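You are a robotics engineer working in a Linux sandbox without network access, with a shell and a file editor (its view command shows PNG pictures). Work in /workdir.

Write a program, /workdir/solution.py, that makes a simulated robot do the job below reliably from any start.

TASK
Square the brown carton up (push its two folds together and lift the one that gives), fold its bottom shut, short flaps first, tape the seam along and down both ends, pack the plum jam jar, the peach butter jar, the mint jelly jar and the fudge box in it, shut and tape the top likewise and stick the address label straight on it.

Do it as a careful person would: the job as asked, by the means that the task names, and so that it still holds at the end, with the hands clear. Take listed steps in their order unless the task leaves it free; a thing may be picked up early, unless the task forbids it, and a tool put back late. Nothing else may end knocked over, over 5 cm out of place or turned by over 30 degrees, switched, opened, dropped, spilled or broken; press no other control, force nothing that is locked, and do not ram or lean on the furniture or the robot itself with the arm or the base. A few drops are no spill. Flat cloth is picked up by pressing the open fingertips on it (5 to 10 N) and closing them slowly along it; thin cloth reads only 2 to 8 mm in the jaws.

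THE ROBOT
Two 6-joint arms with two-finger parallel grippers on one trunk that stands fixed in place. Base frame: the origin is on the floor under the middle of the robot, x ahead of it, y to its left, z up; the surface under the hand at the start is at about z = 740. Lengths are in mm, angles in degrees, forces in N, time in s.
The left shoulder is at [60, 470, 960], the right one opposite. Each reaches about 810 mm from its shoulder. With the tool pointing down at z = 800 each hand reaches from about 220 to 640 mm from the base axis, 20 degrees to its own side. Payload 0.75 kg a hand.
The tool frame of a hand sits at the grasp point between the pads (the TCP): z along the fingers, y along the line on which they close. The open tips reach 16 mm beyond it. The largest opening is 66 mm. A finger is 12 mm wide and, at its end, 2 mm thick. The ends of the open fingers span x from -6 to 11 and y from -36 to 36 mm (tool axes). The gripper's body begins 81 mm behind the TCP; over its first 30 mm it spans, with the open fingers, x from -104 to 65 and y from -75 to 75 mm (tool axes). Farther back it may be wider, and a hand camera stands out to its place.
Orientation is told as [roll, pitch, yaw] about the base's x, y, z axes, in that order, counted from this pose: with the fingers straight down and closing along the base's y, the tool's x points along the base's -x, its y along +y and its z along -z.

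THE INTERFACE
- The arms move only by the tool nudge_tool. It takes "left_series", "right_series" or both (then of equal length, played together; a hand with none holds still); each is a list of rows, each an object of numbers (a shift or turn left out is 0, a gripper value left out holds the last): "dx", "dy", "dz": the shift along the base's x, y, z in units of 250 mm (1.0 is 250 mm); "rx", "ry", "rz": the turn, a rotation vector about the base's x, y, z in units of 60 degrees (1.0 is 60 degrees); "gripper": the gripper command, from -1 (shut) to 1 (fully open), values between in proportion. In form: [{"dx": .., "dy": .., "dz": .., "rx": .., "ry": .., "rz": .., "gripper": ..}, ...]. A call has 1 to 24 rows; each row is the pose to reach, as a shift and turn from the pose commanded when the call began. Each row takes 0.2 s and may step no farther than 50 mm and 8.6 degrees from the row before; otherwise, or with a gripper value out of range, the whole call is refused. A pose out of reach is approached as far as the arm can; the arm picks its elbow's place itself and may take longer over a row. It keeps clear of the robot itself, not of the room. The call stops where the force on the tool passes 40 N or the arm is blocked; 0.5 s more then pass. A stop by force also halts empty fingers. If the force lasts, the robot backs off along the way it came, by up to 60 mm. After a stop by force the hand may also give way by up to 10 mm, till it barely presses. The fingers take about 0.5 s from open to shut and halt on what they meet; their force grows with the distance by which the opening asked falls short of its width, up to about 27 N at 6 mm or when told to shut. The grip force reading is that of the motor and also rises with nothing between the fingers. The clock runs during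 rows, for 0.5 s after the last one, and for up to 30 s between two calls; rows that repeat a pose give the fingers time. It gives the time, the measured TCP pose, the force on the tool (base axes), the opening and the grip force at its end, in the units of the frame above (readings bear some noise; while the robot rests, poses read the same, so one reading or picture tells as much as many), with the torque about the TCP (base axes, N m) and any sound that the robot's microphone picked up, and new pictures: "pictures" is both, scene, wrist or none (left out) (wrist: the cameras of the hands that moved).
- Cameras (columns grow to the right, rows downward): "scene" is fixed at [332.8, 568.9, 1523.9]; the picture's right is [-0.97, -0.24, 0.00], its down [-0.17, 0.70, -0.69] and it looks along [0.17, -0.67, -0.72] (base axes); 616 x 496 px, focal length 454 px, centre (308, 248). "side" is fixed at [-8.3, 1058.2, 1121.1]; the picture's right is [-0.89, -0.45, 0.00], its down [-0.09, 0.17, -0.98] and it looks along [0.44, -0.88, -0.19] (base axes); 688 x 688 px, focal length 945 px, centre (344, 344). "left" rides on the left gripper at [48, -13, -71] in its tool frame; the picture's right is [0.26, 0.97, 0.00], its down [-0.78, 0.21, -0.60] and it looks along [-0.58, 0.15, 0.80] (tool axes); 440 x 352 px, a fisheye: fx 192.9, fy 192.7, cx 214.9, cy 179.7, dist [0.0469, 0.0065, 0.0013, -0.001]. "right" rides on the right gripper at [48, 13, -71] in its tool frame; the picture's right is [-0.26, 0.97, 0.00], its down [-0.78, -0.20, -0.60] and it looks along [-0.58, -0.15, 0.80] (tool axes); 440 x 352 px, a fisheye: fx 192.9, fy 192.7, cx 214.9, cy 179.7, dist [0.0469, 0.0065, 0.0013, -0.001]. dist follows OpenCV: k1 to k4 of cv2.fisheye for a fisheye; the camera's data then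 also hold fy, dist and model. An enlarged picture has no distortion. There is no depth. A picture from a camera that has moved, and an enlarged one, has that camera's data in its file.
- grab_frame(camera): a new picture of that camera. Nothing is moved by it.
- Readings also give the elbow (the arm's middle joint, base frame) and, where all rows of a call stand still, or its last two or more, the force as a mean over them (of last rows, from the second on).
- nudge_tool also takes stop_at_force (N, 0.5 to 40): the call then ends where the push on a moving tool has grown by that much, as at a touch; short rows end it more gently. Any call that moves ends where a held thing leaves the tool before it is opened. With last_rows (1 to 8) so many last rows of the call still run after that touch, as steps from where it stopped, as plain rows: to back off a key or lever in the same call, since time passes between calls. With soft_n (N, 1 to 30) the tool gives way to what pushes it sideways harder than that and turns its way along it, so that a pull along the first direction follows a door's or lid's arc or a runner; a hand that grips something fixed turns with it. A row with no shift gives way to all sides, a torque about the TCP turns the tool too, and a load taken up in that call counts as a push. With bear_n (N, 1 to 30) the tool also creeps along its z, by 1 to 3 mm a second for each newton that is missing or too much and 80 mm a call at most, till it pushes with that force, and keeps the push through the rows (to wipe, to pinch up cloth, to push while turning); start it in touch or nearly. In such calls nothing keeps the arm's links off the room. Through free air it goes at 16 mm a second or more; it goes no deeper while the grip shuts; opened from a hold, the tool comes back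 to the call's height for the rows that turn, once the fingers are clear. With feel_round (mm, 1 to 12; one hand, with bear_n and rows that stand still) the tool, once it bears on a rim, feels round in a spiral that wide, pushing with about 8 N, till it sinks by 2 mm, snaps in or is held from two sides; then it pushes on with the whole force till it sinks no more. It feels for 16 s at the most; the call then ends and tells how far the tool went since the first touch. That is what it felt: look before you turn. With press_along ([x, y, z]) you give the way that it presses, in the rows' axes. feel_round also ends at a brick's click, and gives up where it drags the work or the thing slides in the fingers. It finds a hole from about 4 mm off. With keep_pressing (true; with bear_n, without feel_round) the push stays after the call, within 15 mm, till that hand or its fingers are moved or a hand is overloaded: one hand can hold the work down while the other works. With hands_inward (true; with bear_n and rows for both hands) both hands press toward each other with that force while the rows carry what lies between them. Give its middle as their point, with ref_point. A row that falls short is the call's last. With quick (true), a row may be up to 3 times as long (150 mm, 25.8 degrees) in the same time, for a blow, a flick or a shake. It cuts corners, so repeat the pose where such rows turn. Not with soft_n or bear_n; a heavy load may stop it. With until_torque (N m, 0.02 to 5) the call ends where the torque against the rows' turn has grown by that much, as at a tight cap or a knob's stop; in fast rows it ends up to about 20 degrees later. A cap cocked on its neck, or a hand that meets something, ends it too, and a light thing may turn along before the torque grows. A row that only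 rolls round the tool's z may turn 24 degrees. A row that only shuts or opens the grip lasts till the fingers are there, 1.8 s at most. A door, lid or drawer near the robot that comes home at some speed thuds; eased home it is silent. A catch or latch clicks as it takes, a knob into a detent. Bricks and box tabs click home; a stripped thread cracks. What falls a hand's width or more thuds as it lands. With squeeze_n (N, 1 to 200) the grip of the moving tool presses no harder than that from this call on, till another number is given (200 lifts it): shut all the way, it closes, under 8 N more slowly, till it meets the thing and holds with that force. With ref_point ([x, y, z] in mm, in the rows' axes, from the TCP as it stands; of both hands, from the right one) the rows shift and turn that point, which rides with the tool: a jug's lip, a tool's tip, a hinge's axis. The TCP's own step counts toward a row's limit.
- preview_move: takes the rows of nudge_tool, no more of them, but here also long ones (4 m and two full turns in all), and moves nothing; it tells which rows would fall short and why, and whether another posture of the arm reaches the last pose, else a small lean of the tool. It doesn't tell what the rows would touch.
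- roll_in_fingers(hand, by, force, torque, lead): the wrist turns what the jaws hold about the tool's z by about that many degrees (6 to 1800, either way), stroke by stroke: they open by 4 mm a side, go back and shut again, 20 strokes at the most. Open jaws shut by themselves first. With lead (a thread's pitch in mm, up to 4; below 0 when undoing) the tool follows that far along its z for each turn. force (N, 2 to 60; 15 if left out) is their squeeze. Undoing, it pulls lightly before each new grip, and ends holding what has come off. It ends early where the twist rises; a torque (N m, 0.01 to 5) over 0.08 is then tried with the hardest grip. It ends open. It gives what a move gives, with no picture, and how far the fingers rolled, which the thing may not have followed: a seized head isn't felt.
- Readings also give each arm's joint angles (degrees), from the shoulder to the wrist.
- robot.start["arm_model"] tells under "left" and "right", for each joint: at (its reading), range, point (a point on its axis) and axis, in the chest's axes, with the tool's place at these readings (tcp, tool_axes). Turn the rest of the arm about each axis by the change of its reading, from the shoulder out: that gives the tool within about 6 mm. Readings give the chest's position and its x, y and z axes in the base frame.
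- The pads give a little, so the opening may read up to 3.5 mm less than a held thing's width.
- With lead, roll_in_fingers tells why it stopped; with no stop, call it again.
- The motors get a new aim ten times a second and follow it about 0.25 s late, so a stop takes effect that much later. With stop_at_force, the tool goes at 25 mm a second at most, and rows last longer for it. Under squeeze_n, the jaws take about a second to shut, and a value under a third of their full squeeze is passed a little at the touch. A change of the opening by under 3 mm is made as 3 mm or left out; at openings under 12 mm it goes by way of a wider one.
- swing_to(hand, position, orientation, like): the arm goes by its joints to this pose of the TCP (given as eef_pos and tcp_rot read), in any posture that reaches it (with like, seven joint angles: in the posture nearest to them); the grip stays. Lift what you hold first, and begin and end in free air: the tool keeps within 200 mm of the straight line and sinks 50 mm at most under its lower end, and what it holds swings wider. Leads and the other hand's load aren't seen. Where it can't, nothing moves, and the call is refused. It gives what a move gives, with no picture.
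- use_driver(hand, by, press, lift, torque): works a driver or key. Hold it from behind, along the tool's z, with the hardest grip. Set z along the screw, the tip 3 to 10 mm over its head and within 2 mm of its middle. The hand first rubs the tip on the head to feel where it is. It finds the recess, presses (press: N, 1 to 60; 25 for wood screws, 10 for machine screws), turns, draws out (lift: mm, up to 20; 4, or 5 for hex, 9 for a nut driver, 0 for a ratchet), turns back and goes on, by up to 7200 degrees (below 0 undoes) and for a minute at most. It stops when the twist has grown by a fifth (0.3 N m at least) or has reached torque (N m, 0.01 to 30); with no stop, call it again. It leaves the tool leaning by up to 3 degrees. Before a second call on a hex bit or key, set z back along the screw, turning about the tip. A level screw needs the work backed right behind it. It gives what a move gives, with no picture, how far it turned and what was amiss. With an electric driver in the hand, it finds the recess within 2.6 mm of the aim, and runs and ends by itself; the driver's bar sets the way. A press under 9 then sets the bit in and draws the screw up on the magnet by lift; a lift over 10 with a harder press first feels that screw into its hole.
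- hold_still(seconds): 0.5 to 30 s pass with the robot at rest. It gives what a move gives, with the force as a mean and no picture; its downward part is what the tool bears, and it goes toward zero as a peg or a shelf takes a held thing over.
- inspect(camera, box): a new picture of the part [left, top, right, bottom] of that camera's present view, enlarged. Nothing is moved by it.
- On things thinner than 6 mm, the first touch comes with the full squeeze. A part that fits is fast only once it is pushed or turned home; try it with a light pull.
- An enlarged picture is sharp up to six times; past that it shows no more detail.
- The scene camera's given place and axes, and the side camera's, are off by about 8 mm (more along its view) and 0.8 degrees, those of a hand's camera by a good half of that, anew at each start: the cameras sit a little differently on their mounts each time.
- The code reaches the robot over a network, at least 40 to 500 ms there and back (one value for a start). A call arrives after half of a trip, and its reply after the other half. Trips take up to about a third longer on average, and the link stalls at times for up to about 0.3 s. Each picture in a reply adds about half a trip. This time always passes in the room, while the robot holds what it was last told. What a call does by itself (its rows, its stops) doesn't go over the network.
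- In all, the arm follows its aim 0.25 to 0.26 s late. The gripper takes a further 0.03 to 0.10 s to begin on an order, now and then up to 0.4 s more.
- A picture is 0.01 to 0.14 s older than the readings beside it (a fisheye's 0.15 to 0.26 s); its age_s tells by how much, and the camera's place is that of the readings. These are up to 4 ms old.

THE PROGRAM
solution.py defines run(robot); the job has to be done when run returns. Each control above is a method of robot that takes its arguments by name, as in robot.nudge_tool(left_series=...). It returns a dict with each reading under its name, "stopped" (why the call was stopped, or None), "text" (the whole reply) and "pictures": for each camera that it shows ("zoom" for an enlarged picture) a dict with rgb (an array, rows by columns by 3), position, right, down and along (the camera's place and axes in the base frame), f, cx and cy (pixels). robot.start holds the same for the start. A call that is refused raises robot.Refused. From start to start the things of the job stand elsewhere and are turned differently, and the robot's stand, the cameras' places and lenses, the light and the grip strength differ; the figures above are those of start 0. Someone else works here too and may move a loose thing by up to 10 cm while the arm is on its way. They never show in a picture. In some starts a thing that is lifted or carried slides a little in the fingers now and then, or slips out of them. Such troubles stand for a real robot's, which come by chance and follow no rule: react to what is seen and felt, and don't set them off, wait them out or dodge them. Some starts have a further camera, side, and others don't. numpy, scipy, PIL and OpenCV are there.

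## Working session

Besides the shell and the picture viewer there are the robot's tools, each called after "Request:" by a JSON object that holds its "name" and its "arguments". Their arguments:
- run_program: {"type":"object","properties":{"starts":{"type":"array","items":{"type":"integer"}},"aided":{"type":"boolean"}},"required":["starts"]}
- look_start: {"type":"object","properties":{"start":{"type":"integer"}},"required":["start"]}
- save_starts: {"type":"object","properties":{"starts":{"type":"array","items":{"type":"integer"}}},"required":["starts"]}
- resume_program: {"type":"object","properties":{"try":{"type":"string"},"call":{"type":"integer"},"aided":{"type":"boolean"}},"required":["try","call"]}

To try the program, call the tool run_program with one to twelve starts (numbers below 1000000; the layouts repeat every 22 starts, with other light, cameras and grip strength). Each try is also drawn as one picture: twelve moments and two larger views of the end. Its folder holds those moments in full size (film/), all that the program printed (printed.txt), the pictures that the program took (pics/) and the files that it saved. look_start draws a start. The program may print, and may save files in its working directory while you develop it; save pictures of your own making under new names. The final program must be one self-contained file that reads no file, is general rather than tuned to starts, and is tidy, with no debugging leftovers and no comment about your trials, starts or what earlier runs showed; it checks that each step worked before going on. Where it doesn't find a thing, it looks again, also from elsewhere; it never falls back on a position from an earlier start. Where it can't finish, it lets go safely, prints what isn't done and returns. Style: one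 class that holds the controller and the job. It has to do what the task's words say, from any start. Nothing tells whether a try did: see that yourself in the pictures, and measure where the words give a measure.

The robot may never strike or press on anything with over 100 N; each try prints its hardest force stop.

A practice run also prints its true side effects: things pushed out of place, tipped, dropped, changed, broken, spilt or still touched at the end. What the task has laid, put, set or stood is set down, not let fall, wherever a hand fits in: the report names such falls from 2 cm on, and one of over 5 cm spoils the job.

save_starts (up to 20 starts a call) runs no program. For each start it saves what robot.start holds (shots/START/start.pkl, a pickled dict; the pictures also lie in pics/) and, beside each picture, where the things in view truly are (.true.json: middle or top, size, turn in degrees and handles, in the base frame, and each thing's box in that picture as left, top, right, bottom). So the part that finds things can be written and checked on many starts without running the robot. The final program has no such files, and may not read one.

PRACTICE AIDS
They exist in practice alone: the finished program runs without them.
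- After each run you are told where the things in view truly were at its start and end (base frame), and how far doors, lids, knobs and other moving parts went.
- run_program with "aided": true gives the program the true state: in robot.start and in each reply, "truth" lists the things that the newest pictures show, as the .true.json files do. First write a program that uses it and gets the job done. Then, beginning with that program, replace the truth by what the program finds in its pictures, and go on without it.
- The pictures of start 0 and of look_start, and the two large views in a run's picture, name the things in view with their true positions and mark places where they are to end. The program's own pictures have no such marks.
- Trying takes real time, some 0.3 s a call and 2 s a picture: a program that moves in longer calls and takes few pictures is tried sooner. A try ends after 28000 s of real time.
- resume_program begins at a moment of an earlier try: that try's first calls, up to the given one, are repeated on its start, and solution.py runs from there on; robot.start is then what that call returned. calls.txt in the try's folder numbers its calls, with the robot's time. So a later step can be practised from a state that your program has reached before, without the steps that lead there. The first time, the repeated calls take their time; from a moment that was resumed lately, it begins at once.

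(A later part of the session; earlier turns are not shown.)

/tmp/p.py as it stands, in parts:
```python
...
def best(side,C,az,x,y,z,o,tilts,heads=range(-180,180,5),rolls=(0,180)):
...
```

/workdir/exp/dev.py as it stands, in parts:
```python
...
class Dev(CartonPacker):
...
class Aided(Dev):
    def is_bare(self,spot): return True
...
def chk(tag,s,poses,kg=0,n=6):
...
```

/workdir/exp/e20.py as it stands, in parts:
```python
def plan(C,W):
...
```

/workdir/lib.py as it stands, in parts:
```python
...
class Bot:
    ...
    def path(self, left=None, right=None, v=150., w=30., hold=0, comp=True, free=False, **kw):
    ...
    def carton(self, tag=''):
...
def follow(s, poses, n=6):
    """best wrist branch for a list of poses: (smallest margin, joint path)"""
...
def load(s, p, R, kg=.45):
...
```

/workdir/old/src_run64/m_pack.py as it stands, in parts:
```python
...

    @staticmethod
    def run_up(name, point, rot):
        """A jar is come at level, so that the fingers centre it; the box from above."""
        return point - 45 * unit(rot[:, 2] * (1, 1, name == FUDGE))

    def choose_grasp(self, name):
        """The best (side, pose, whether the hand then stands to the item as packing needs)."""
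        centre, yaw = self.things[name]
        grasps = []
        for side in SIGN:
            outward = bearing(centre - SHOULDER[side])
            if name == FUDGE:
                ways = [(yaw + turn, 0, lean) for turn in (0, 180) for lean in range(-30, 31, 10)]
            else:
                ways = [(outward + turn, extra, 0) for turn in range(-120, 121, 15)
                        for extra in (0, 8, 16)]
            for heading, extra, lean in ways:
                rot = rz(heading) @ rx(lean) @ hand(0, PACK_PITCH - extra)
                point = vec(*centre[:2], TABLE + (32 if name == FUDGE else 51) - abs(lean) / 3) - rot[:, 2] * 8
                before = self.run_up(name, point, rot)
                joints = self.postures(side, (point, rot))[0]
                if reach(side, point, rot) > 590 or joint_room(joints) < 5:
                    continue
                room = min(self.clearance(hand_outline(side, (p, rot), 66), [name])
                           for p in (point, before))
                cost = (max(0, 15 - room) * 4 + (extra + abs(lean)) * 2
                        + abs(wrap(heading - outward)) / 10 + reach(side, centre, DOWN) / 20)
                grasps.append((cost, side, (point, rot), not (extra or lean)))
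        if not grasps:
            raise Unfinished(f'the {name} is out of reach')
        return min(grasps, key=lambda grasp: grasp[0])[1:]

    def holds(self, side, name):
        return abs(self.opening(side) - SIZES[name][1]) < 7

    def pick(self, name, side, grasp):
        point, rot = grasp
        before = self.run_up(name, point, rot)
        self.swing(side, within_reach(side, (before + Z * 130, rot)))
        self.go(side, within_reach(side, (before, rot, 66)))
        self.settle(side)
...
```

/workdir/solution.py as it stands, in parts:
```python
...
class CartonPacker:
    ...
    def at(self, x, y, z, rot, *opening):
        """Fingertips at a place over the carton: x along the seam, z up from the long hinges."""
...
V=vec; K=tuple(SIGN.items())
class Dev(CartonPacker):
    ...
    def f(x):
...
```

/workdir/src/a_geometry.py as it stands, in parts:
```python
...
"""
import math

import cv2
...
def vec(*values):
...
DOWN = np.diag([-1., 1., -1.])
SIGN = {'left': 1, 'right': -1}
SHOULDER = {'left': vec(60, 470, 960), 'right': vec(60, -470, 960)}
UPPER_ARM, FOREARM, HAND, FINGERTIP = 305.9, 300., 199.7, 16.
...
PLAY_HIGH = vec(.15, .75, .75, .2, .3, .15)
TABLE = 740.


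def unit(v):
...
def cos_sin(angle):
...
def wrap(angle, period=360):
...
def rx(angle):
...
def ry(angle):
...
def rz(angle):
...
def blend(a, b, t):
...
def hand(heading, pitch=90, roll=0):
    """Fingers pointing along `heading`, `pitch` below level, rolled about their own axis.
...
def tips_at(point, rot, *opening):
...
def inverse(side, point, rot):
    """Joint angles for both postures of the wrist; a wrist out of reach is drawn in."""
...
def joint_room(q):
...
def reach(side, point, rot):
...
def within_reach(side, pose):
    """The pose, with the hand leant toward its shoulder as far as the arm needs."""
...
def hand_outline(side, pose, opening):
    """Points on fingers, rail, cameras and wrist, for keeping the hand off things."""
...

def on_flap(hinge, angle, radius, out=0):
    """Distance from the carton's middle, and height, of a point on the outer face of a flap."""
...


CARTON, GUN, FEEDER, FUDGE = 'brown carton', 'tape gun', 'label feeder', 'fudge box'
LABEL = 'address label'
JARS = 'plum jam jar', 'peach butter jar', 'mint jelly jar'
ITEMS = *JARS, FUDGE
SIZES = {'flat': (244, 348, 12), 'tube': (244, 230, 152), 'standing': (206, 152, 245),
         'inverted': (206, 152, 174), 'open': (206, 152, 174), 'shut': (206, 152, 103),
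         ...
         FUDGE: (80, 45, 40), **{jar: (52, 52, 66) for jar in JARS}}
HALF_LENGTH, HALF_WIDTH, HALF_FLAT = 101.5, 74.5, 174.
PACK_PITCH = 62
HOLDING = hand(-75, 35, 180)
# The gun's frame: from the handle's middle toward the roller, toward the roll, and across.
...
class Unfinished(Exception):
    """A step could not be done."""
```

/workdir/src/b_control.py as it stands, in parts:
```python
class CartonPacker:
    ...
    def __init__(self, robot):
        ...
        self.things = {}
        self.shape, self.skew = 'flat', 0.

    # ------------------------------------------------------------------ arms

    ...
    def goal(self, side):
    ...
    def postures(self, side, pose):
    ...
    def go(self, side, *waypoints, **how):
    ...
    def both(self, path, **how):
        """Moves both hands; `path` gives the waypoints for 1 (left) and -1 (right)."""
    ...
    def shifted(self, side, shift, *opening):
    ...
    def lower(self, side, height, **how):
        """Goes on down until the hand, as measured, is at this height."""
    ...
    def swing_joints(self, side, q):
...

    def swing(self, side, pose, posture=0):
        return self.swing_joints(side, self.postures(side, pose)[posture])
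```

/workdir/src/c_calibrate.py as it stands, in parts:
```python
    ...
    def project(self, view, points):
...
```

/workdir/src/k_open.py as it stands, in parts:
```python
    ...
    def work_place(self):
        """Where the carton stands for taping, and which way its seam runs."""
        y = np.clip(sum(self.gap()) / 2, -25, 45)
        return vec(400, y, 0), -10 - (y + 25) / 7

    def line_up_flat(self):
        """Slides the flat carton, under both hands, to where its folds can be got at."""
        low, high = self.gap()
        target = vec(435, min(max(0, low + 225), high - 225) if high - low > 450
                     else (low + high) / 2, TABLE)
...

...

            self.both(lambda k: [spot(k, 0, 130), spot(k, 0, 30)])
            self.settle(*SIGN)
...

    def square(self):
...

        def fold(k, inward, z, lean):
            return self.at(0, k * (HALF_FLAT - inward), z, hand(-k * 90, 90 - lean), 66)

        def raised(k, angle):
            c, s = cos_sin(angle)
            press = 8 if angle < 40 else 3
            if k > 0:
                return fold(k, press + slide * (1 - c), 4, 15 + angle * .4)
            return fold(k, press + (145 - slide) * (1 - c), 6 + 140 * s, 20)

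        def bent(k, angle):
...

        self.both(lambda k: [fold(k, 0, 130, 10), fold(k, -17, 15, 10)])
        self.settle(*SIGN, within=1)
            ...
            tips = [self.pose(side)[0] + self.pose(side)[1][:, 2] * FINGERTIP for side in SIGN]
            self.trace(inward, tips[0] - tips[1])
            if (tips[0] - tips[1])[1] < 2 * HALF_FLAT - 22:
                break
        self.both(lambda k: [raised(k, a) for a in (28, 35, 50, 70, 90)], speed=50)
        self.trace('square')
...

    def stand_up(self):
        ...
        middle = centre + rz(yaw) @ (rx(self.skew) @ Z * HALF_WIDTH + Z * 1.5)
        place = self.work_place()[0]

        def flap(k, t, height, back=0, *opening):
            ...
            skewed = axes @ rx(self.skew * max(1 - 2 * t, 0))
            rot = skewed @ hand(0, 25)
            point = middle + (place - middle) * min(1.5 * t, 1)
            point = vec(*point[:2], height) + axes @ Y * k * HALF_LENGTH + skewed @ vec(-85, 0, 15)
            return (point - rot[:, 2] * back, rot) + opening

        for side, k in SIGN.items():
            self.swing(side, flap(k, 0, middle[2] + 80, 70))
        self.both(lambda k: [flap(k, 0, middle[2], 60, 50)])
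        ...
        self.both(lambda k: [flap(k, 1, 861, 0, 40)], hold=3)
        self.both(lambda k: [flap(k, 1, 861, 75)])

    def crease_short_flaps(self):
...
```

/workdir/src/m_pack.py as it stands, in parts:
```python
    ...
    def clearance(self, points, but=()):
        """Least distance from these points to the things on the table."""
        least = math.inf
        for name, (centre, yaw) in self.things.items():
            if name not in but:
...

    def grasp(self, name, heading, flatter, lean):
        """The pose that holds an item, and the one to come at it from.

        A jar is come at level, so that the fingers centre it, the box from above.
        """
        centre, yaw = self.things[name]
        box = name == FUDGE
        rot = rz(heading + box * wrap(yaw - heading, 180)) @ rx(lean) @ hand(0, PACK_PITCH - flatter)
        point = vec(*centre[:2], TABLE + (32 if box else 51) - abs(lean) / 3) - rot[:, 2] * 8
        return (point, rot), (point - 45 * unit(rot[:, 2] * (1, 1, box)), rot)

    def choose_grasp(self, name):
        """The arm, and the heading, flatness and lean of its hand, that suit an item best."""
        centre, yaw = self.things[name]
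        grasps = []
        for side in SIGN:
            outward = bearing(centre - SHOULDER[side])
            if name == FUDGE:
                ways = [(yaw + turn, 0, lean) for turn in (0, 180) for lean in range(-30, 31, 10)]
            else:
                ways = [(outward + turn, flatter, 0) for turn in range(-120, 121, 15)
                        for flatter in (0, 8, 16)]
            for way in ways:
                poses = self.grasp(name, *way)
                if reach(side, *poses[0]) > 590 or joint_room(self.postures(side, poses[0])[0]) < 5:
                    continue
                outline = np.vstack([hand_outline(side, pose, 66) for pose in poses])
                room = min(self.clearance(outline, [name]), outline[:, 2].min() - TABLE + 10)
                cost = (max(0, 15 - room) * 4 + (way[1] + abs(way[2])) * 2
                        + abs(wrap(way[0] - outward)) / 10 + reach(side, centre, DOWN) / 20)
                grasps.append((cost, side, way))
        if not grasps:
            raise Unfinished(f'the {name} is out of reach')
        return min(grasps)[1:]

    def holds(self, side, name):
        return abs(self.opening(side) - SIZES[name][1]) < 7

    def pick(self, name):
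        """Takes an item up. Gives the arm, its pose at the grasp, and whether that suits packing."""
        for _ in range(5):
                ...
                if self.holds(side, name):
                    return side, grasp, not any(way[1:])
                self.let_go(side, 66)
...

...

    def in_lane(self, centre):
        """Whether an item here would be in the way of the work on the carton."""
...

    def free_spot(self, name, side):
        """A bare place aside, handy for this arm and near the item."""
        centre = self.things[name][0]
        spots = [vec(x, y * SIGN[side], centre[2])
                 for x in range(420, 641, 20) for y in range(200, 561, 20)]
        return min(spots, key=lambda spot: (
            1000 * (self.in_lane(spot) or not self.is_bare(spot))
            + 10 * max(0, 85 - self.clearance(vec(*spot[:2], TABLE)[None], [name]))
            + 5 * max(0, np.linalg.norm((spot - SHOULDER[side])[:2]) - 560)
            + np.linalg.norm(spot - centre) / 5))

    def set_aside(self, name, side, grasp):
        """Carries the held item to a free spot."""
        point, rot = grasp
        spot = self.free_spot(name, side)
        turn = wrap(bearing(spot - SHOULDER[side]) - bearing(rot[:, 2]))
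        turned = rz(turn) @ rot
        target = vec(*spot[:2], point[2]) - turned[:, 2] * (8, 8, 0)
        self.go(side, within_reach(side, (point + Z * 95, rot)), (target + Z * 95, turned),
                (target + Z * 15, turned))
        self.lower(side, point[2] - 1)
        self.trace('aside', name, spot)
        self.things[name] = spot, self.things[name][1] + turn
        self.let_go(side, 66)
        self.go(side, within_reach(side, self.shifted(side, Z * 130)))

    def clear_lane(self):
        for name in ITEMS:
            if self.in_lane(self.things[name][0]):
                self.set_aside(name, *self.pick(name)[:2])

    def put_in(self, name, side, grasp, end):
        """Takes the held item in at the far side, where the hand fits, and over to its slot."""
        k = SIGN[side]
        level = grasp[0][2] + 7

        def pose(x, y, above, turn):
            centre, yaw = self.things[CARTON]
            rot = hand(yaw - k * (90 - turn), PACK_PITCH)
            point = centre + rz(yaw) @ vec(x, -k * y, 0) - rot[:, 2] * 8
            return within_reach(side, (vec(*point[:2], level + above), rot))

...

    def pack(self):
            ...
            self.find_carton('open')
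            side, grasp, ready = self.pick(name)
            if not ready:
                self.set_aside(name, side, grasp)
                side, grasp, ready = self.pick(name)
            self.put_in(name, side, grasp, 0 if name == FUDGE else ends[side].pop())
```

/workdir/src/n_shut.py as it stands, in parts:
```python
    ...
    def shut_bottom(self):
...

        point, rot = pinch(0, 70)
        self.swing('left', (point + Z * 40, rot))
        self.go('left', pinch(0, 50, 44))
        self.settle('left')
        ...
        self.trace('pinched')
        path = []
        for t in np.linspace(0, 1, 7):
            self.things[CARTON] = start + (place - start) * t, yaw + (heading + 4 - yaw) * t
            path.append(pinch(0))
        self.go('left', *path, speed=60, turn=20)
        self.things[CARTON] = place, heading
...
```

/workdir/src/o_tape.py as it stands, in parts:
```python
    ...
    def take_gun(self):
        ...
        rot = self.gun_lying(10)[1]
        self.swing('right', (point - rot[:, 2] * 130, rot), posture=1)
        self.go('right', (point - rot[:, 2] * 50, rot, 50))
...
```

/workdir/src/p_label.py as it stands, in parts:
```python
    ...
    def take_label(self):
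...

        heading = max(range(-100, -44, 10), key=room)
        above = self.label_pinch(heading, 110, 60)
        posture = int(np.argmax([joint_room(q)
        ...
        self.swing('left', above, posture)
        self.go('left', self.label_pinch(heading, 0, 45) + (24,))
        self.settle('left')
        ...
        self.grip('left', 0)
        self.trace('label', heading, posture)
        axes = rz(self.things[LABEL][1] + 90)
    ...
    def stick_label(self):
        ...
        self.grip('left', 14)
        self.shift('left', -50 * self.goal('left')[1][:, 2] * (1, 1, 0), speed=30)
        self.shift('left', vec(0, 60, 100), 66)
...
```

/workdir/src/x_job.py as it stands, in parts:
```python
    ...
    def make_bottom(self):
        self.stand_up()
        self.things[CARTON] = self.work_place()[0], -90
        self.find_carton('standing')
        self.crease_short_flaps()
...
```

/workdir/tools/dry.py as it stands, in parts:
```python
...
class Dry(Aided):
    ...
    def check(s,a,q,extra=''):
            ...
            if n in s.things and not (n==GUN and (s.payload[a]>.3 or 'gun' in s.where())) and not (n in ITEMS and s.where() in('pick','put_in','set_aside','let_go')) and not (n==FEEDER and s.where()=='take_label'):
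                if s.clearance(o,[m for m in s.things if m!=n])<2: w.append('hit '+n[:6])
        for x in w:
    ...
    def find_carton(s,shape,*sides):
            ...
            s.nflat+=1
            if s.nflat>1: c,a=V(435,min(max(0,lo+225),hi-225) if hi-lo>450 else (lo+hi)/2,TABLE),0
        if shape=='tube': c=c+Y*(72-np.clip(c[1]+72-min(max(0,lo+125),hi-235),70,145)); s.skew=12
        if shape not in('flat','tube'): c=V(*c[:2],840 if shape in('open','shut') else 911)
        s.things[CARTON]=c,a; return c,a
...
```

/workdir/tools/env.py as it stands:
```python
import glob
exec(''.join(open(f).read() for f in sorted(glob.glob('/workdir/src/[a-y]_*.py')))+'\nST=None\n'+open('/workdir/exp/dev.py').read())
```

```bash
cd /workdir && python3 - <<'P'
import re
def sub(f,a,b):
    s=open('/workdir/src/'+f).read(); assert a in s,(f,a); open('/workdir/src/'+f,'w').write(s.replace(a,b))
sub('k_open.py','''        y = np.clip(sum(self.gap()) / 2, -25, 45)
        return vec(400, y, 0), -10 - (y + 25) / 7''','''        low, high = self.gap()
        return vec(400, max(min(-5, high - 190), low + 115, -35), 0), -10''')
sub('k_open.py','vec(435, min(max(0, low + 225), high - 225) if high - low > 450','vec(440, min(max(0, low + 230), high - 230) if high - low > 460')
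sub('k_open.py','hand(0, 25)','hand(0, 16)'); sub('k_open.py','vec(-85, 0, 15)','vec(-85, 0, 20)')
sub('k_open.py','        place = self.work_place()[0]\n','        place = self.work_place()[0] * (0, .7, 0) + X * 390\n')
sub('k_open.py','''        self.both(lambda k: [flap(k, 1, 861, 75)])
''','''        self.move(**{side: [self.shifted(side, Z * 10), within_reach(side, self.shifted(side, Z * 75))]
                     for side in SIGN})
        self.things[CARTON] = place, -90
''')
sub('x_job.py',"        self.things[CARTON] = self.work_place()[0], -90\n","")
sub('a_geometry.py','hand(-75, 35, 180)','hand(-75, 38, 180)')
sub('p_label.py','range(-100, -44, 10)','range(-80, -44, 10)')
sub('p_label.py',"-50 * self.goal('left')[1][:, 2] * (1, 1, 0)","-40 * self.goal('left')[1][:, 2]")
s=open('/workdir/src/m_pack.py').read()
a=s.index("    def grasp(self"); b=s.index("    def holds(")
s=s[:a]+'''    def grasp(self, name, heading, flatter, lean):
        """The pose that holds an item, and the one to come at it from.

        A jar is come at level, so that the fingers centre it, the box from above.
        """
        centre, yaw = self.things[name]
        box = name == FUDGE
        rot = rz(heading + box * wrap(yaw - heading, 180)) @ rx(lean) @ hand(0, PACK_PITCH - flatter)
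        point = vec(*centre[:2], TABLE + (32 if box else 51) - abs(lean) / 3) - rot[:, 2] * 8
        return (point, rot), (point - 45 * unit(rot[:, 2] * (1, 1, box)), rot)

    def grasp_cost(self, name, side, way):
        poses = self.grasp(name, *way)
        joints = [self.postures(side, pose)[0] for pose in poses]
        if reach(side, *poses[0]) > 590 or min(map(joint_room, joints)) < 5:
            return math.inf
        outline = np.vstack([hand_outline(side, pose, 66) for pose in poses])
        room = min(self.clearance(outline, [name]), outline[:, 2].min() - TABLE + 10,
                   np.maximum(outline[:, 0] - PLATFORM[0], outline[:, 2] - PLATFORM[1]).min())
        return (4 * max(0, 15 - room) + 2 * (way[1] + abs(way[2]))
                + 2 * max(0, 22 - min(q[4] for q in joints)) + max(abs(q[3]) for q in joints) / 20
                + abs(joints[0][5]) / 20 + reach(side, poses[0][0], DOWN) / 20)

    def choose_grasp(self, name):
        """The arm, and the heading, flatness and lean of its hand, that suit an item best."""
        if name == FUDGE:
            ways = [(self.things[name][1] + turn, 0, lean)
                    for turn in (0, 180) for lean in range(-30, 31, 10)]
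        else:
            ways = [(heading, flatter, 0)
                    for heading in range(-180, 180, 15) for flatter in (0, 8, 16)]
        cost, side, way = min((self.grasp_cost(name, side, way), side, way)
                              for side in SIGN for way in ways)
        if cost == math.inf:
            raise Unfinished(f'the {name} is out of reach')
        return side, way

'''+s[b:]
s=s.replace("return side, grasp, not any(way[1:])","return side, way").replace("Gives the arm, its pose at the grasp, and whether that suits packing.","Gives the arm and the way its hand stands to the item.")
a=s.index("    def free_spot("); b=s.index("    def put_in(")
s=s[:a]+'''    def free_spot(self, name, side):
        """A bare place aside, handy for this arm and near the item."""
        centre = self.things[name][0]
        spots = [vec(x, y * SIGN[side], TABLE) for x in range(420, 641, 20) for y in range(200, 561, 20)]
        return min(spots, key=lambda spot: (
            1000 * (self.in_lane(spot) or not self.is_bare(spot))
            + 10 * max(0, 90 - self.clearance(spot[None], [name]))
            + abs(np.linalg.norm((spot - SHOULDER[side])[:2]) - 550)
            + np.linalg.norm(spot - centre) / 5))

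    def set_aside(self, name, side, way):
        """Carries the held item to a free spot and turns it for a good grasp."""
        start, rot = self.grasp(name, *way)[0]
        spot = self.free_spot(name, side)

        def cost(heading):
            self.things[name] = spot, heading
            return (self.grasp_cost(name, side, (heading, *way[1:]))
                    + self.grasp_cost(name, side, (heading, 0, 0)) + abs(wrap(heading - way[0])) / 15)

        heading = min(range(-90, 91, 15), key=cost)
        self.things[name] = spot, heading
        point, turned = self.grasp(name, heading, *way[1:])[0]
        self.go(side, within_reach(side, (start + Z * 95, rot)), (point + Z * 95, turned),
                (point + Z * 15, turned))
        self.lower(side, point[2] - 1)
        self.trace('aside', name, spot)
        self.let_go(side, 66)
        self.go(side, within_reach(side, self.shifted(side, Z * 130)))

    def clear_lane(self):
        for name in ITEMS:
            if self.in_lane(self.things[name][0]):
                self.set_aside(name, *self.pick(name))

'''+s[b:]
s=s.replace('''            side, grasp, ready = self.pick(name)
            if not ready:
                self.set_aside(name, side, grasp)
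                side, grasp, ready = self.pick(name)
            self.put_in(name, side, grasp, 0''','''            side, way = self.pick(name)
            if any(way[1:]):
                self.set_aside(name, side, way)
                side, way = self.pick(name)
            self.put_in(name, side, self.grasp(name, *way)[0], 0''')
open('/workdir/src/m_pack.py','w').write(s)
sub('a_geometry.py','TABLE = 740.\n',"TABLE = 740.\nPLATFORM = 185, 835  # front edge and top of the robot's own stand\n")
s=open('/workdir/tools/dry.py').read()
s=s.replace("V(435,min(max(0,lo+225),hi-225) if hi-lo>450","V(440,min(max(0,lo+230),hi-230) if hi-lo>460")
s=s.replace("""                if s.clearance(o,[m for m in s.things if m!=n])<2: w.append('hit '+n[:6])""","""                c=s.clearance(o,[m for m in s.things if m!=n])
                if n==GUN: c=max(c,min(np.maximum(np.linalg.norm((o-s.things[n][0]-V(30,11,0))[:,:2],axis=1)-54,o[:,2]-798).min(),np.maximum(np.abs(o[:,1]-s.things[n][0][1]+20)-40,o[:,2]-798).min()))
                if c<0: w.append('hit '+n[:5]+' L%d'%[f.lineno for f in traceback.extract_stack() if f.name==s.where()][-1])""")
s=s.replace("<170: w","<150 and s.where()!='survey': w")
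open('/workdir/tools/dry.py','w').write(s)
P
python3 tools/dry.py 2>&1 | cut -c1-330 | sed 's/label -[0-9]* [01];*//; s/aside \(....\)[a-z ]*/aside \1/g'; cat src/[a-y]*.py | grep -n "" > /tmp/all.txt
```

```text
0 gap 415 square/l:hit label L514; square/r:hit tape  L514; square/l:hit label L516; square/r:hit tape  L516; square/r:hit tape  L519; square/l:hit label L521; square/l:hit label L523; square/l:hit label L528; shut_bottom/l:limit5; awkward peac; aside peac[600. 400. 740; put_in/r:limit5; 
1 gap 518 aside plum[600. 360. 740; shut_bottom/l:limit5; 
2 gap 518 shut_bottom/l:limit5; awkward fudg; aside fudg[ 600. -400.  ; 
3 gap 527 shut_bottom/l:limit5; take_label/l:platform;  take_label/l:base; stick_label/l:base
4 gap 524 square/l:hit label L516; square/l:hit label L519; square/l:hit label L521; square/l:hit label L523; square/l:hit label L528; square/l:hit label L533; shut_bottom/l:limit5; awkward fudg; aside fudg[ 600. -560.  ; 
5 gap 518 square/l:hit peach L514; square/l:hit peach L516; square/l:hit peach L519; square/l:hit peach L521; square/l:hit peach L523; square/l:hit peach L528; shut_bottom/l:limit5; 
6 gap 518 aside mint[ 620. -360.  ; shut_bottom/l:limit5; awkward fudg; aside fudg[ 600. -380.  ; 
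7 gap 518 aside peac[600. 460. 740; shut_bottom/l:limit5; 
8 gap 452 square/l:hit label L516; square/l:hit label L521; square/l:hit label L528; shut_bottom/l:limit5; awkward fudg; aside fudg[ 600. -400.  ; 
9 gap 488 aside peac[620. 440. 740; shut_bottom/l:limit5; awkward fudg; aside fudg[ 620. -480.  ; 
10 gap 517 square/l:hit peach L514; square/l:hit peach L516; square/l:hit peach L519; shut_bottom/l:limit5; awkward mint; aside mint[ 600. -360.  ; put_in/r:limit5; 
11 gap 422 square/l:hit label L514; square/l:hit label L516; square/r:hit tape  L516; square/l:hit label L519; square/r:hit tape  L519; square/l:hit label L521; square/l:hit label L523; square/l:hit label L528; square/l:hit label L533; shut_bottom/l:limit5; awkward fudg; aside fudg[ 600. -420.  ;  take_label/l:
12 gap 543 square/l:hit label L516; square/l:hit label L521; square/l:hit label L523; square/l:hit label L528; shut_bottom/l:limit5; awkward plum; aside plum[ 640. -540.  ; awkward peac; aside peac[580. 300. 740; awkward mint; aside mint[ 640. -540.  ; 
13 gap 518 shut_bottom/l:limit5; 
14 gap 427 aside plum[600. 420. 740; aside fudg[ 600. -540.  ; line_up_flat/l:hit label L485; line_up_flat/l:hit label L486; square/l:hit label L516; square/r:hit tape  L516; square/l:hit label L519; square/r:hit tape  L519; square/l:hit label L521; square/l:hit label L523; square/l:hit label L528; stand_up/r:limi
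15 gap 526 aside plum[580. 280. 740; square/l:hit label L516; square/l:hit label L521; square/l:hit label L523; square/l:hit label L528; square/l:hit label L533; stand_up/r:limit5; shut_bottom/l:limit5; awkward peac; aside peac[ 600. -560.  ; tape_seam/l:hit label L931; take_label/l:platform;  tak
16 gap 570 aside peac[600. 560. 740; shut_bottom/l:limit5; 
17 gap 513 aside peac[600. 500. 740; square/l:hit label L516; square/l:hit label L519; square/l:hit label L521; square/l:hit label L523; square/l:hit label L528; square/l:hit label L533; shut_bottom/l:limit5; 
18 gap 462 stand_up/r:limit5; 
19 gap 493 square/l:hit peach L514; square/l:hit peach L516; square/l:hit peach L519; square/l:hit peach L521; square/l:hit peach L523; square/l:hit peach L528; shut_bottom/l:limit5; awkward fudg; aside fudg[ 600. -360.  ; 
20 gap 428 aside plum[600. 420. 740; aside peac[600. 300. 740; square/l:hit label L514; square/l:hit label L516; square/r:hit tape  L516; square/l:hit label L519; square/r:hit tape  L519; square/l:hit label L521; square/l:hit label L523; square/l:hit label L528; square/l:hit label L533; shut_bottom/l:limit5; 
21 gap 518 shut_bottom/l:limit5; awkward plum; aside plum[600. 440. 740; awkward fudg; aside fudg[ 600. -360.  ; 
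```

```bash
cd /workdir && cat > /tmp/t1.py <<'E'
import sys; sys.path.insert(0,'/workdir/tools')
exec(open('/workdir/tools/tcal.py').read().split("if __name__")[0])
from PIL import Image
E_=pickle.load(open('/workdir/data/errors.pkl','rb'))
rows=[]
for n in (14,3):
    b=offline(); b.errors=E_[n]; vs,t=tour(b,n); row=[]
    for name,z,h in (('red tape gun',796,165),('address label',815,90),('fudge box',780,55),('plum jam jar',806,45),('mint jelly jar',806,45)):
        c=V(*t[name]['centre']); a=t[name]['yaw']; g=np.linspace(-h,h,300); P=np.stack([*np.meshgrid(g,-g),np.zeros((300,300))],-1)@rz(a).T+V(*c[:2],z)
        def sc(v):
            d=c-v['eye']; l=d@v['axes']; return -d[2]/np.linalg.norm(d)**2*(b.project(v,c)[1]<150 or abs(l[0]/l[2])<.15)*(l[2]/np.linalg.norm(l)>.6)
        v=max(vs,key=sc); uv=b.project(v,P).astype('f4'); row.append(cv2.remap(v['rgb'],uv[...,0],uv[...,1],cv2.INTER_CUBIC))
    rows.append(np.hstack(row))
Image.fromarray(np.vstack(rows)).save('/workdir/view/a.jpg',quality=90)
E
python3 /tmp/t1.py
```

```text
(no output)
```

View /workdir/view/a.jpg

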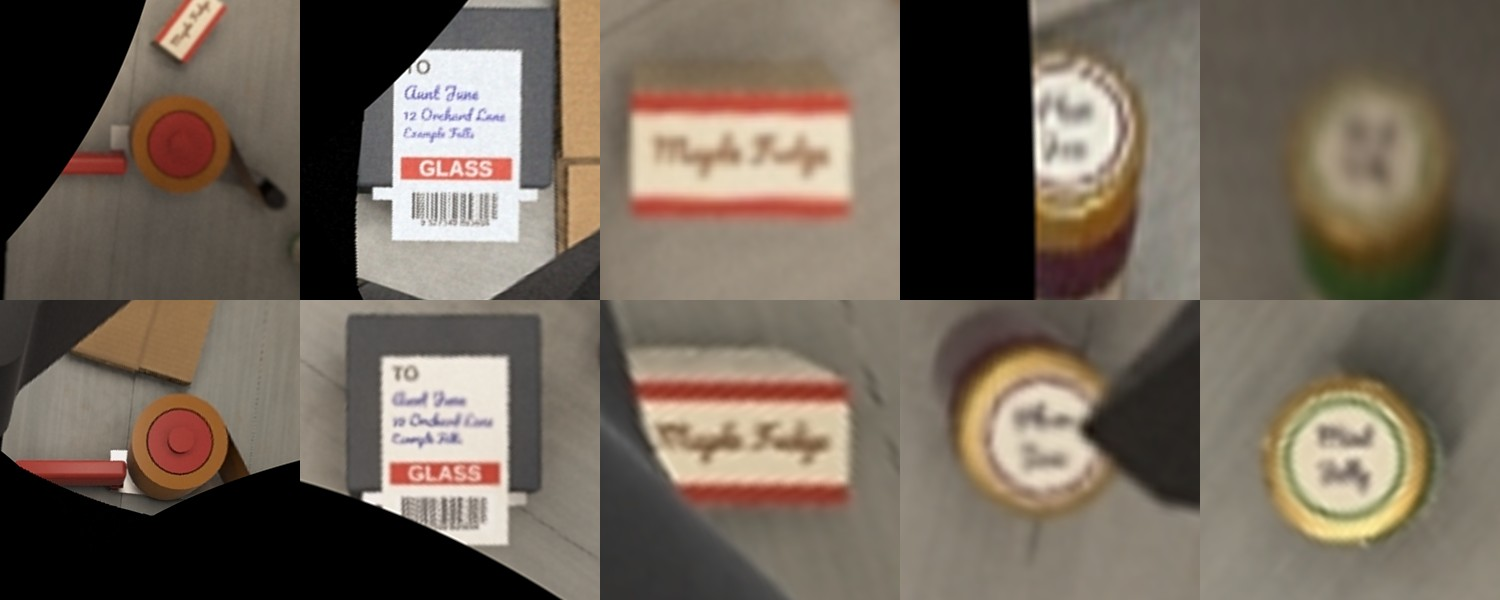

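```bash
cd /workdir && cat > /tmp/t2.py <<'E'
exec(open('/workdir/tools/env.py').read())
b=Dev.__new__(Dev); b.things={}
for y0 in (-35,-5,17):
  for roll,pitch,dz in ((0,8,0),(0,20,0),(180,8,0),(180,20,0)):
    def pinch(angle,back=0):
        x,y,z=Y*HALF_WIDTH+rx(angle)@vec(-70-back,0,48); return b.at(x,y,z,rx(angle)@hand(0,pitch,roll))
    P=[]
    for t in np.linspace(0,1,7):
        b.things[CARTON]=V(390+10*t,y0,911),-90+84*t
        if t==0: P.append(pinch(0,60))
        P.append(pinch(0))
    b.things[CARTON]=V(400,y0,911),-10
    P+=[pinch(a) for a in (20,40,72,45)]+[pinch(45,60)]
    chk((y0,roll,pitch),'left',P)
    if y0==-5: print([inverse('left',*p)[0][3:].round() for p in (P[0],P[7],P[10])])
E
python3 /tmp/t2.py
```

```text
(-35, 0, 8) left reach 462 load 8.8 | A room -122 bend 45 | B room 22 bend 45
(-35, 0, 20) left reach 502 load 9.2 | A room -132 bend 24 | B room 17 bend 24
(-35, 180, 8) left reach 462 load 8.8 | A room -95 bend 45 | B room -122 bend 45
(-35, 180, 20) left reach 502 load 9.2 | A room -108 bend 24 | B room -132 bend 24
(-5, 0, 8) left reach 448 load 8.5 | A room -118 bend 48 | B room 22 bend 48
[array([  96.,   71., -132.]), array([-97.,  73., 138.]), array([-96.,  81.,  67.])]
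(-5, 0, 20) left reach 472 load 8.6 | A room -127 bend 26 | B room 17 bend 26
[array([  83.,   63., -120.]), array([-85.,  64., 126.]), array([-85.,  87.,  57.])]
(-5, 180, 8) left reach 448 load 8.5 | A room -94 bend 48 | B room -118 bend 48
[array([96., 71., 48.]), array([-97.,  73., -42.]), array([ -96.,   81., -113.])]
(-5, 180, 20) left reach 472 load 8.6 | A room -107 bend 26 | B room -127 bend 26
[array([83., 63., 60.]), array([-85.,  64., -54.]), array([ -85.,   87., -123.])]
(17, 0, 8) left reach 439 load 8.3 | A room -115 bend 49 | B room 22 bend 49
(17, 0, 20) left reach 451 load 8.3 | A room -124 bend 27 | B room 18 bend 27
(17, 180, 8) left reach 439 load 8.3 | A room -94 bend 49 | B room -115 bend 49
(17, 180, 20) left reach 451 load 8.3 | A room -107 bend 27 | B room -124 bend 27
```

```bash
cd /workdir && cat > tools/sub.py <<'E'
def sub(f,a,b):
    s=open('/workdir/'+(f if '/' in f else 'src/'+f)).read(); assert a in s,(f,a); open('/workdir/'+(f if '/' in f else 'src/'+f),'w').write(s.replace(a,b))
def cut(f,a,b,new):
    p='/workdir/'+(f if '/' in f else 'src/'+f); s=open(p).read(); i=s.index(a); j=s.index(b,i) if b else len(s); open(p,'w').write(s[:i]+new+s[j:])
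E
python3 - <<'P'
exec(open('/workdir/tools/sub.py').read())
sub('n_shut.py',"self.swing('left', (point + Z * 40, rot))","self.swing('left', (point + Z * 40, rot), posture=1)")
cut('a_geometry.py',"SIZES = {","HALF_LENGTH, HALF_WIDTH, HALF_FLAT",'''# Each thing as rounded blocks: x and y of the middle, half length, half width, rounding, height.
BLOCKS = {'flat': [(0, 0, 122, 174, 0, 12)], 'tube': [(0, -15, 122, 118, 0, 152)],
          'standing': [(0, 0, 103, 76, 0, 245)], 'inverted': [(0, 0, 103, 76, 0, 174)],
          'open': [(0, 0, 103, 76, 0, 174)], 'shut': [(0, 0, 103, 76, 0, 103)],
          GUN: [(33, 7, 0, 0, 54, 58), (-90, -16, 68, 14, 0, 48), (60, -30, 94, 32, 0, 58)],
          FEEDER: [(0, 0, 60, 59, 0, 76)], LABEL: [(0, 0, 38, 57, 0, 76)],
          FUDGE: [(0, 0, 40, 22.5, 0, 40)], **{jar: [(0, 0, 0, 0, 26, 66)] for jar in JARS}}
WIDTHS = {FUDGE: 45, **{jar: 52 for jar in JARS}}
''')
sub('a_geometry.py','''def on_flap(''','''def block_distance(points, blocks, centre, yaw):
    """Least distance from points to a thing made of rounded blocks; below 0 inside it."""
    local = (points - (*centre[:2], TABLE)) @ rz(yaw)
    least = math.inf
    for x, y, length, width, rounding, height in blocks:
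        out = np.abs(local[:, :2] - (x, y)) - (length, width)
        aside = np.linalg.norm(np.maximum(out, 0), axis=1) + np.minimum(out.max(1), 0) - rounding
        least = min(least, np.maximum(aside, local[:, 2] - height).min())
    return least


def rectangle(half_x, half_y, z=0):
    """Points all round a level rectangle."""
    t = np.linspace(-1, 1, 12, endpoint=False)
    ring = np.r_[np.c_[t, t * 0 + 1], np.c_[t * 0 + 1, -t]]
    return np.c_[np.r_[ring, -ring] * (half_x, half_y), np.full(48, z)]


def on_flap(''')
cut('m_pack.py','''        least = math.inf
        for name''',"    def grasp(self",'''        return min(block_distance(points, BLOCKS[self.shape if name == CARTON else name], *place)
                   for name, place in self.things.items() if name not in but)

''')
sub('m_pack.py','SIZES[name][1]','WIDTHS[name]')
cut('m_pack.py',"    def in_lane(","    def free_spot(",'''    def in_lane(self, name, centre):
        """Whether an item here would be in the way of the work on the carton."""
        if centre[0] < 605 and abs(centre[1] - self.work_place()[0][1]) < 270:
            return True
        return self.shape == 'flat' and block_distance(self.swept, BLOCKS[name], centre, 0) < 25

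''')
sub('m_pack.py','self.in_lane(spot)','self.in_lane(name, spot)'); sub('m_pack.py','self.in_lane(self.things[name][0])','self.in_lane(name, self.things[name][0])')
sub('m_pack.py',"    def clear_lane(self):\n","    def clear_lane(self):\n        self.plan_squaring()\n")
sub('b_control.py',"        self.shape, self.skew = 'flat', 0.\n","        self.shape, self.skew = 'flat', 0.\n        self.flat_place = self.slide = self.swept = self.gun_home = self.gun_grip = None\n")
cut('k_open.py',"    def line_up_flat(","            self.both(lambda k: [spot(k, 0, 130)",'''    @staticmethod
    def on_fold(k, inward, z, lean):
        """Place and attitude of open fingers at the flat carton's left (1) or right (-1) fold."""
        return 0, k * (HALF_FLAT - inward), z, hand(-k * 90, 90 - lean)

    def raising(self, k, angle):
        """The same while the short walls rise to this angle."""
        c, s = cos_sin(angle)
        press = 8 if angle < 40 else 3
        if k > 0:
            return self.on_fold(k, press + self.slide * (1 - c), 4, 15 + angle * .4)
        return self.on_fold(k, press + (145 - self.slide) * (1 - c), 6 + 140 * s, 20)

    def next_stop(self, yaw):
        """Where the flat carton is slid to: far turns are made where there is most room."""
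        place, heading = self.flat_place
        if abs(yaw - heading) > 58:
            return vec(430, sum(self.gap()) / 2, TABLE), yaw + np.sign(heading - yaw) * 58
        return place, heading

    def plan_squaring(self):
        """Chooses where the flat carton is to lie, so that the hands fit in at both folds."""
        plans = []
        for self.slide in (100, 125, 150):
            poses = [(k, self.on_fold(k, -14, 4, 10)) for k in (1, -1)]
            poses += [(k, self.raising(k, angle)) for k in (1, -1) for angle in (0, 35, 55, 75, 90)]
            shape = np.vstack([rectangle(122, 174), rectangle(122, 103) + Y * (72 - self.slide)] + [
                hand_outline('left' if k > 0 else 'right', tips_at(vec(x, y, z), rot), 66)
                for k, (x, y, z, rot) in poses])
            for x, y, yaw in itertools.product(range(410, 501, 15), range(-160, 161, 10), (-12, 0, 12)):
                points = shape @ rz(yaw).T + (x, y, TABLE)
                cost = (5 * max(0, 18 - self.clearance(points, (CARTON,) + ITEMS)) + abs(x - 440) / 8
                        + abs(y + 72 - self.slide) / 12 + abs(yaw) / 2 + self.slide / 15)
                plans.append((cost, (vec(x, y, TABLE), yaw), self.slide, points))
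        _, self.flat_place, self.slide, self.swept = min(plans, key=lambda plan: plan[0])
        centre, yaw = self.things[CARTON]
        while yaw != self.flat_place[1]:
            place, heading = self.next_stop(yaw)
            self.swept = np.vstack([self.swept] + [
                rectangle(122, 174) @ rz(yaw + (heading - yaw) * t).T + centre + (place - centre) * t
                for t in np.linspace(.2, 1, 5)])
            centre, yaw = place, heading

    def line_up_flat(self):
        """Slides the flat carton, under both hands, to where its folds can be got at."""
        for _ in range(6):
            centre, yaw = self.find_carton('flat')
            place, heading = self.next_stop(yaw)
            shift, turn = place - centre, heading - yaw
            if abs(turn) < 3 and np.linalg.norm(shift) < 9:
                return

            def spot(k, t, z):
                point = centre + shift * t + rz(turn * (t - .5)) @ Y * k * 72 + Z * z
                return tips_at(point, hand(-k * 90, 70), 0)

''')
cut('k_open.py','''        centre, yaw = self.things[CARTON]
        low, high = self.gap()
        slide =''',"        self.both(lambda k: [fold(k, 0, 130",'''        def fold(k, inward, z, lean):
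            return self.at(*self.on_fold(k, inward, z, lean), 66)

        def bent(k, angle):
            c, s = cos_sin(angle)
            if k > 0:
                return fold(k, 3 + self.slide + 200 * (1 - c), 4 + 200 * s, 51 + angle * .3)
            return fold(k, 148 - self.slide - min(angle, 10) / 2, 146, 20 + angle * .15)

''')
sub('k_open.py','[raised(k, a) for a in','[self.at(*self.raising(k, a)) for a in')
sub('k_open.py','fold(k, -17,','fold(k, -14,')
sub('k_open.py','''            if (tips[0] - tips[1])[1] <''','''            if np.linalg.norm((tips[0] - tips[1])[:2]) <''')
sub('k_open.py',"self.trace(inward, tips[0] - tips[1])","self.trace(inward, round(np.linalg.norm((tips[0] - tips[1])[:2])))")
sub('a_geometry.py','import math\n','import itertools\nimport math\n')
cut('tools/dry.py',"            if s.nflat>1","        if shape not in","            if s.nflat>1: c,a=s.next_stop(a)\n        if shape=='tube': c=c+rz(a)@Y*(72-s.slide); s.skew=12; s.notes.append('%s %d'%(s.flat_place,s.slide))\n")
cut('tools/dry.py',"                if n==GUN: c=","                if c<0","")
P
sed -i "s/array//" /dev/null; python3 tools/dry.py 2>&1 | sed 's/label -[0-9]* [01];*//; s/aside \(....\)[a-z ]*/aside \1/g; s/array//; s/, 740.//; s/ 740;/;/g'| cut -c1-300 ; cat src/[a-y]*.py | grep -n "" > /tmp/all.txt
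```

```text
0 gap 415 square/r:hit tape  L569; (([410.,   0.]), 12) 100; stand_up/l:platform; stand_up/r:limit5; awkward peac; aside peac[600. 400.; put_in/r:limit5; 
1 gap 518 aside plum[600. 360.; (([425., -20.]), 0) 100; stand_up/r:limit5; stand_up/l:platform; stand_up/r:platform; 
2 gap 518 (([410.,  30.]), -12) 100; stand_up/l:platform; stand_up/r:platform; awkward fudg; aside fudg[ 600. -400.  ; 
3 gap 527 (([440., 100.]), -12) 150; stand_up/r:platform; take_label/l:platform;  take_label/l:base; stick_label/l:base
4 gap 524 (([425., -60.]), -12) 100; stand_up/r:platform; stand_up/l:platform; stand_up/r:limit5; awkward fudg; aside fudg[ 600. -560.  ; 
5 gap 518 aside peac[600. 440.; line_up_flat/r:far; line_up_flat/r:limit1; (([425., 130.]), 0) 150; stand_up/l:platform; stand_up/r:platform; 
6 gap 518 aside mint[ 620. -360.  ; (([440., 100.]), -12) 150; stand_up/r:platform; awkward fudg; aside fudg[ 600. -380.  ; 
7 gap 518 aside peac[600. 440.; (([440.,   0.]), -12) 100; stand_up/r:platform; 
8 gap 452 (([410.,  60.]), 12) 125; stand_up/l:platform; stand_up/r:limit5; awkward fudg; aside fudg[ 600. -400.  ; 
9 gap 488 aside peac[620. 440.; (([410., -20.]), 0) 100; stand_up/l:platform; stand_up/r:platform; stand_up/r:limit5; awkward fudg; aside fudg[ 620. -480.  ; 
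10 gap 517 aside plum[600. 360.; aside peac[600. 480.; (([455., 100.]), -12) 150; stand_up/r:platform; awkward mint; aside mint[ 600. -360.  ; put_in/r:limit5; 
11 gap 422 (([485.,  20.]), -12) 125; awkward fudg; aside fudg[ 600. -420.  ;  take_label/l:base; stick_label/l:base; stick_label/l:hit label L1047
12 gap 543 (([440., -50.]), 0) 100; stand_up/r:limit5; awkward plum; aside plum[ 620. -240.  ; awkward peac; aside peac[580. 280.; awkward mint; aside mint[ 640. -540.  ; 
13 gap 518 aside plum[600. 440.; line_up_flat/r:far; line_up_flat/r:limit1; (([440., 100.]), -12) 150; stand_up/r:platform; 
14 gap 427 aside plum[600. 400.; aside peac[600. 520.; aside fudg[ 600. -520.  ; line_up_flat/l:hit label L549; (([500., -10.]), -12) 100; tape_seam/l:hit label L978; take_label/l:base; take_label/l:platform;  stick_label/l:base; stick_label/l:hit label L1042; stick_label/l:hit label L1046; stick_la
15 gap 526 aside plum[580. 280.; aside fudg[ 620. -300.  ; (([470., -60.]), 0) 100; stand_up/r:limit5; awkward peac; aside peac[ 600. -560.  ; tape_seam/l:hit label L978; take_label/l:platform;  take_label/l:base; stick_label/l:base; stick_label/l:hit label L1047
16 gap 570 aside peac[600. 560.; aside fudg[ 600. -480.  ; (([440.,  30.]), 0) 100; 
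17 gap 513 aside peac[580. 280.; (([485., -30.]), -12) 100; 
18 gap 462 aside plum[ 600. -560.  ; aside fudg[ 640. -320.  ; (([ 440., -100.,  740.]), 12) 100; stand_up/l:limit1; stand_up/l:far; stand_up/r:limit5; 
19 gap 493 aside plum[600. 360.; aside peac[600. 480.; (([470., 100.]), -12) 150; stand_up/r:platform; awkward fudg; aside fudg[ 600. -360.  ; 
20 gap 428 aside plum[600. 400.; square/r:hit tape  L567; square/r:hit tape  L569; square/r:hit tape  L572; (([425.,   0.]), 12) 100; stand_up/l:platform; stand_up/r:limit5; awkward mint; aside mint[ 600. -400.  ; 
21 gap 518 (([440., 100.]), -12) 150; stand_up/r:platform; awkward plum; aside plum[600. 420.; awkward fudg; aside fudg[ 600. -360.  ; sed: couldn't edit /dev/null: not a regular file
```

```bash
cd /workdir && python3 - <<'P'
exec(open('/workdir/tools/sub.py').read())
cut('b_control.py',"    def swing(self, side",None,'''    def ease(self, side, q, poses):
        """How far the joints keep from their limits, and the wrist from straight, along a path."""
        least = math.inf
        for a, b in zip(poses, poses[1:]):
            for t in np.linspace(0, 1, 7):
                q = min((q + wrap(other - q) for other in self.postures(side, blend(a, b, t))),
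                        key=lambda other: np.abs(other - q).sum())
                least = min(least, joint_room(q), 3 * abs(q[4]))
        return least

    def swing(self, side, pose, *then):
        """Goes to a pose through free air, in the posture that suits the poses that follow."""
        first, second = self.postures(side, pose)
        if then and self.ease(side, first, (pose, *then)) < min(15, self.ease(side, second, (pose, *then))):
            first = second
        return self.swing_joints(side, first)
''')
sub('n_shut.py',"""        point, rot = pinch(0, 70)
        self.swing('left', (point + Z * 40, rot), posture=1)
""","""        above, path = (pinch(0, 70)[0] + Z * 40, pinch(0)[1]), []
        for t in np.linspace(1, 0, 7):
            self.things[CARTON] = start + (place - start) * t, yaw + (heading + 4 - yaw) * t
            path.insert(0, pinch(0))
        self.swing('left', above, *path)
""")
cut('n_shut.py',"        path = []\n","        self.go('left', *path","")
sub('o_tape.py',"self.swing('right', (point - rot[:, 2] * 130, rot), posture=1)","self.swing_joints('right', self.postures('right', (point - rot[:, 2] * 130, rot))[1])")
cut('p_label.py',"        above = self","        self.go('left', self.label_pinch(heading, 0, 45)","""        self.swing('left', self.label_pinch(heading, 110, 60), self.label_pinch(heading),
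                   self.at(-49, 51, 20, hand(heading, 15, -90)))
""")
sub('p_label.py',"heading, posture)","heading)")
sub('k_open.py',"self.swing(side, flap(k, 0, middle[2] + 80, 70))","self.swing(side, flap(k, 0, middle[2] + 80, 70), flap(k, 0, middle[2]), flap(k, 1, 878))")
sub('k_open.py','vec(-85, 0, 20)','vec(-85, 0, 30)'); sub('k_open.py','(0, .7, 0)','(0, .5, 0)')
sub('k_open.py',"return tips_at(point, hand(-k * 90, 70), 0)","return within_reach(SIDE[k], tips_at(point, hand(-k * 90, 70), 0))")
sub('k_open.py',"'left' if k > 0 else 'right'","SIDE[k]")
sub('a_geometry.py',"SHOULDER = {","SIDE = {k: side for side, k in SIGN.items()}\nSHOULDER = {")
P
python3 tools/dry.py 0 1 2 3 4 5 9 12 18 2>&1 | sed 's/label -[0-9]*;*//; s/aside \(....\)[a-z ]*/aside \1/g; s/array//; s/, 740.//; s/ 740;/;/g'| cut -c1-300 ; ./mk Aided survey bottom
```

```text
0 gap 415 square/r:hit tape  L583; (([410.,   0.]), 12) 100; stand_up/l:platform; stand_up/r:limit5; awkward peac; aside peac[600. 400.; put_in/r:limit5; 
1 gap 518 aside plum[600. 360.; (([425., -20.]), 0) 100; stand_up/r:limit5; 
2 gap 518 (([410.,  30.]), -12) 100; stand_up/l:platform; stand_up/r:platform; awkward fudg; aside fudg[ 600. -400.  ; 
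3 gap 527 (([440., 100.]), -12) 150; stand_up/r:platform; take_label/l:platform;  take_label/l:base; stick_label/l:base
4 gap 524 (([425., -60.]), -12) 100; stand_up/r:platform; awkward fudg; aside fudg[ 600. -560.  ; 
5 gap 518 aside peac[600. 440.; (([425., 130.]), 0) 150; 
9 gap 488 aside peac[620. 440.; (([410., -20.]), 0) 100; stand_up/l:platform; stand_up/r:limit5; stand_up/r:platform; awkward fudg; aside fudg[ 620. -480.  ; 
12 gap 543 (([440., -50.]), 0) 100; stand_up/r:limit5; awkward plum; aside plum[ 620. -240.  ; awkward peac; aside peac[580. 280.; awkward mint; aside mint[ 640. -540.  ; 
18 gap 462 aside plum[ 600. -560.  ; aside fudg[ 640. -320.  ; (([ 440., -100.,  740.]), 12) 100; stand_up/l:limit1; stand_up/l:far; stand_up/r:limit3; stand_up/r:limit4; 
```

```bash
cd /workdir && cat > /tmp/t2.py <<'E'
exec(open('/workdir/tools/env.py').read())
for side,k in K:
 for c,yaw in ((V(425,-48,0),0),(V(440,-128,0),12),(V(410,2,0),-12)):
  for turn in (0,20):
    sk=12; middle=c+rz(yaw)@(rx(sk)@Z*74.5)+Z*741.5; place=V(390,-8,0)
    def flap(t,height,back=0):
        axes=rz(yaw*(1-t))@ry(90*t); skewed=axes@rx(sk*max(1-2*t,0)); rot=skewed@hand(0,16+turn/2)
        point=middle+(place-middle)*min(1.5*t,1); point=vec(*point[:2],height)+axes@Y*k*HALF_LENGTH+skewed@vec(-85,0,30)
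        return point-rot[:,2]*back,rot
    P=[flap(0,middle[2]+80,70),flap(0,middle[2],60),flap(0,middle[2])]+[flap(t,z) for t,z in ((.17,860),(.45,888),(.72,895),(1,878))]
    if not turn: chk((c[1],yaw),side,P); print('   ',*[inverse(side,*p)[0][3:].round() for p in P])
E
python3 /tmp/t2.py
```

```text
(np.float64(-48.0), 0) left reach 593 load 9.8 | A room 16 bend 59 | B room -16 bend 59
    [-77.  81. 114.] [-80.  78. 124.] [-85.  73. 124.] [-69.  63. 109.] [-35.  62.  78.] [-7. 79. 54.] [ 11. 109.  45.]
(np.float64(-128.0), 12) left reach 608 load 10.8 | A room -10 bend 70 | B room -16 bend 70
    [-74. 102.  81.] [-73.  99.  88.] [-73.  92.  93.] [-60.  80.  99.] [-34.  70.  83.] [-8. 79. 58.] [ 11. 109.  45.]
(np.float64(2.0), -12) left reach 593 load 9.8 | A room 16 bend 48 | B room -16 bend 48
    [-90.  70. 127.] [-96.  70. 141.] [-105.   66.  141.] [-82.  51. 115.] [-34.  55.  71.] [-7. 79. 49.] [ 11. 109.  45.]
(np.float64(-48.0), 0) right reach 583 load 9.6 | A room 0 bend 48 | B room -15 bend 48
    [-87.  73. 157.] [-94.  72. 174.] [-105.   69.  175.] [-83.  53. 138.] [-36.  56.  80.] [-7. 77. 53.] [ 11. 106.  43.]
(np.float64(-128.0), 12) right reach 583 load 9.6 | A room -19 bend 32 | B room -15 bend 32
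    [-124.   58.  170.] [-136.   76. -166.] [-147.   72. -169.] [-110.   37.  148.] [-34.  48.  69.] [-7. 77. 48.] [ 11. 106.  43.]
(np.float64(2.0), -12) right reach 583 load 9.6 | A room 16 bend 61 | B room -15 bend 61
    [-71.  87. 146.] [-73.  83. 157.] [-80.  78. 159.] [-68.  67. 135.] [-36.  63.  88.] [-8. 78. 57.] [ 11. 106.  43.]
```

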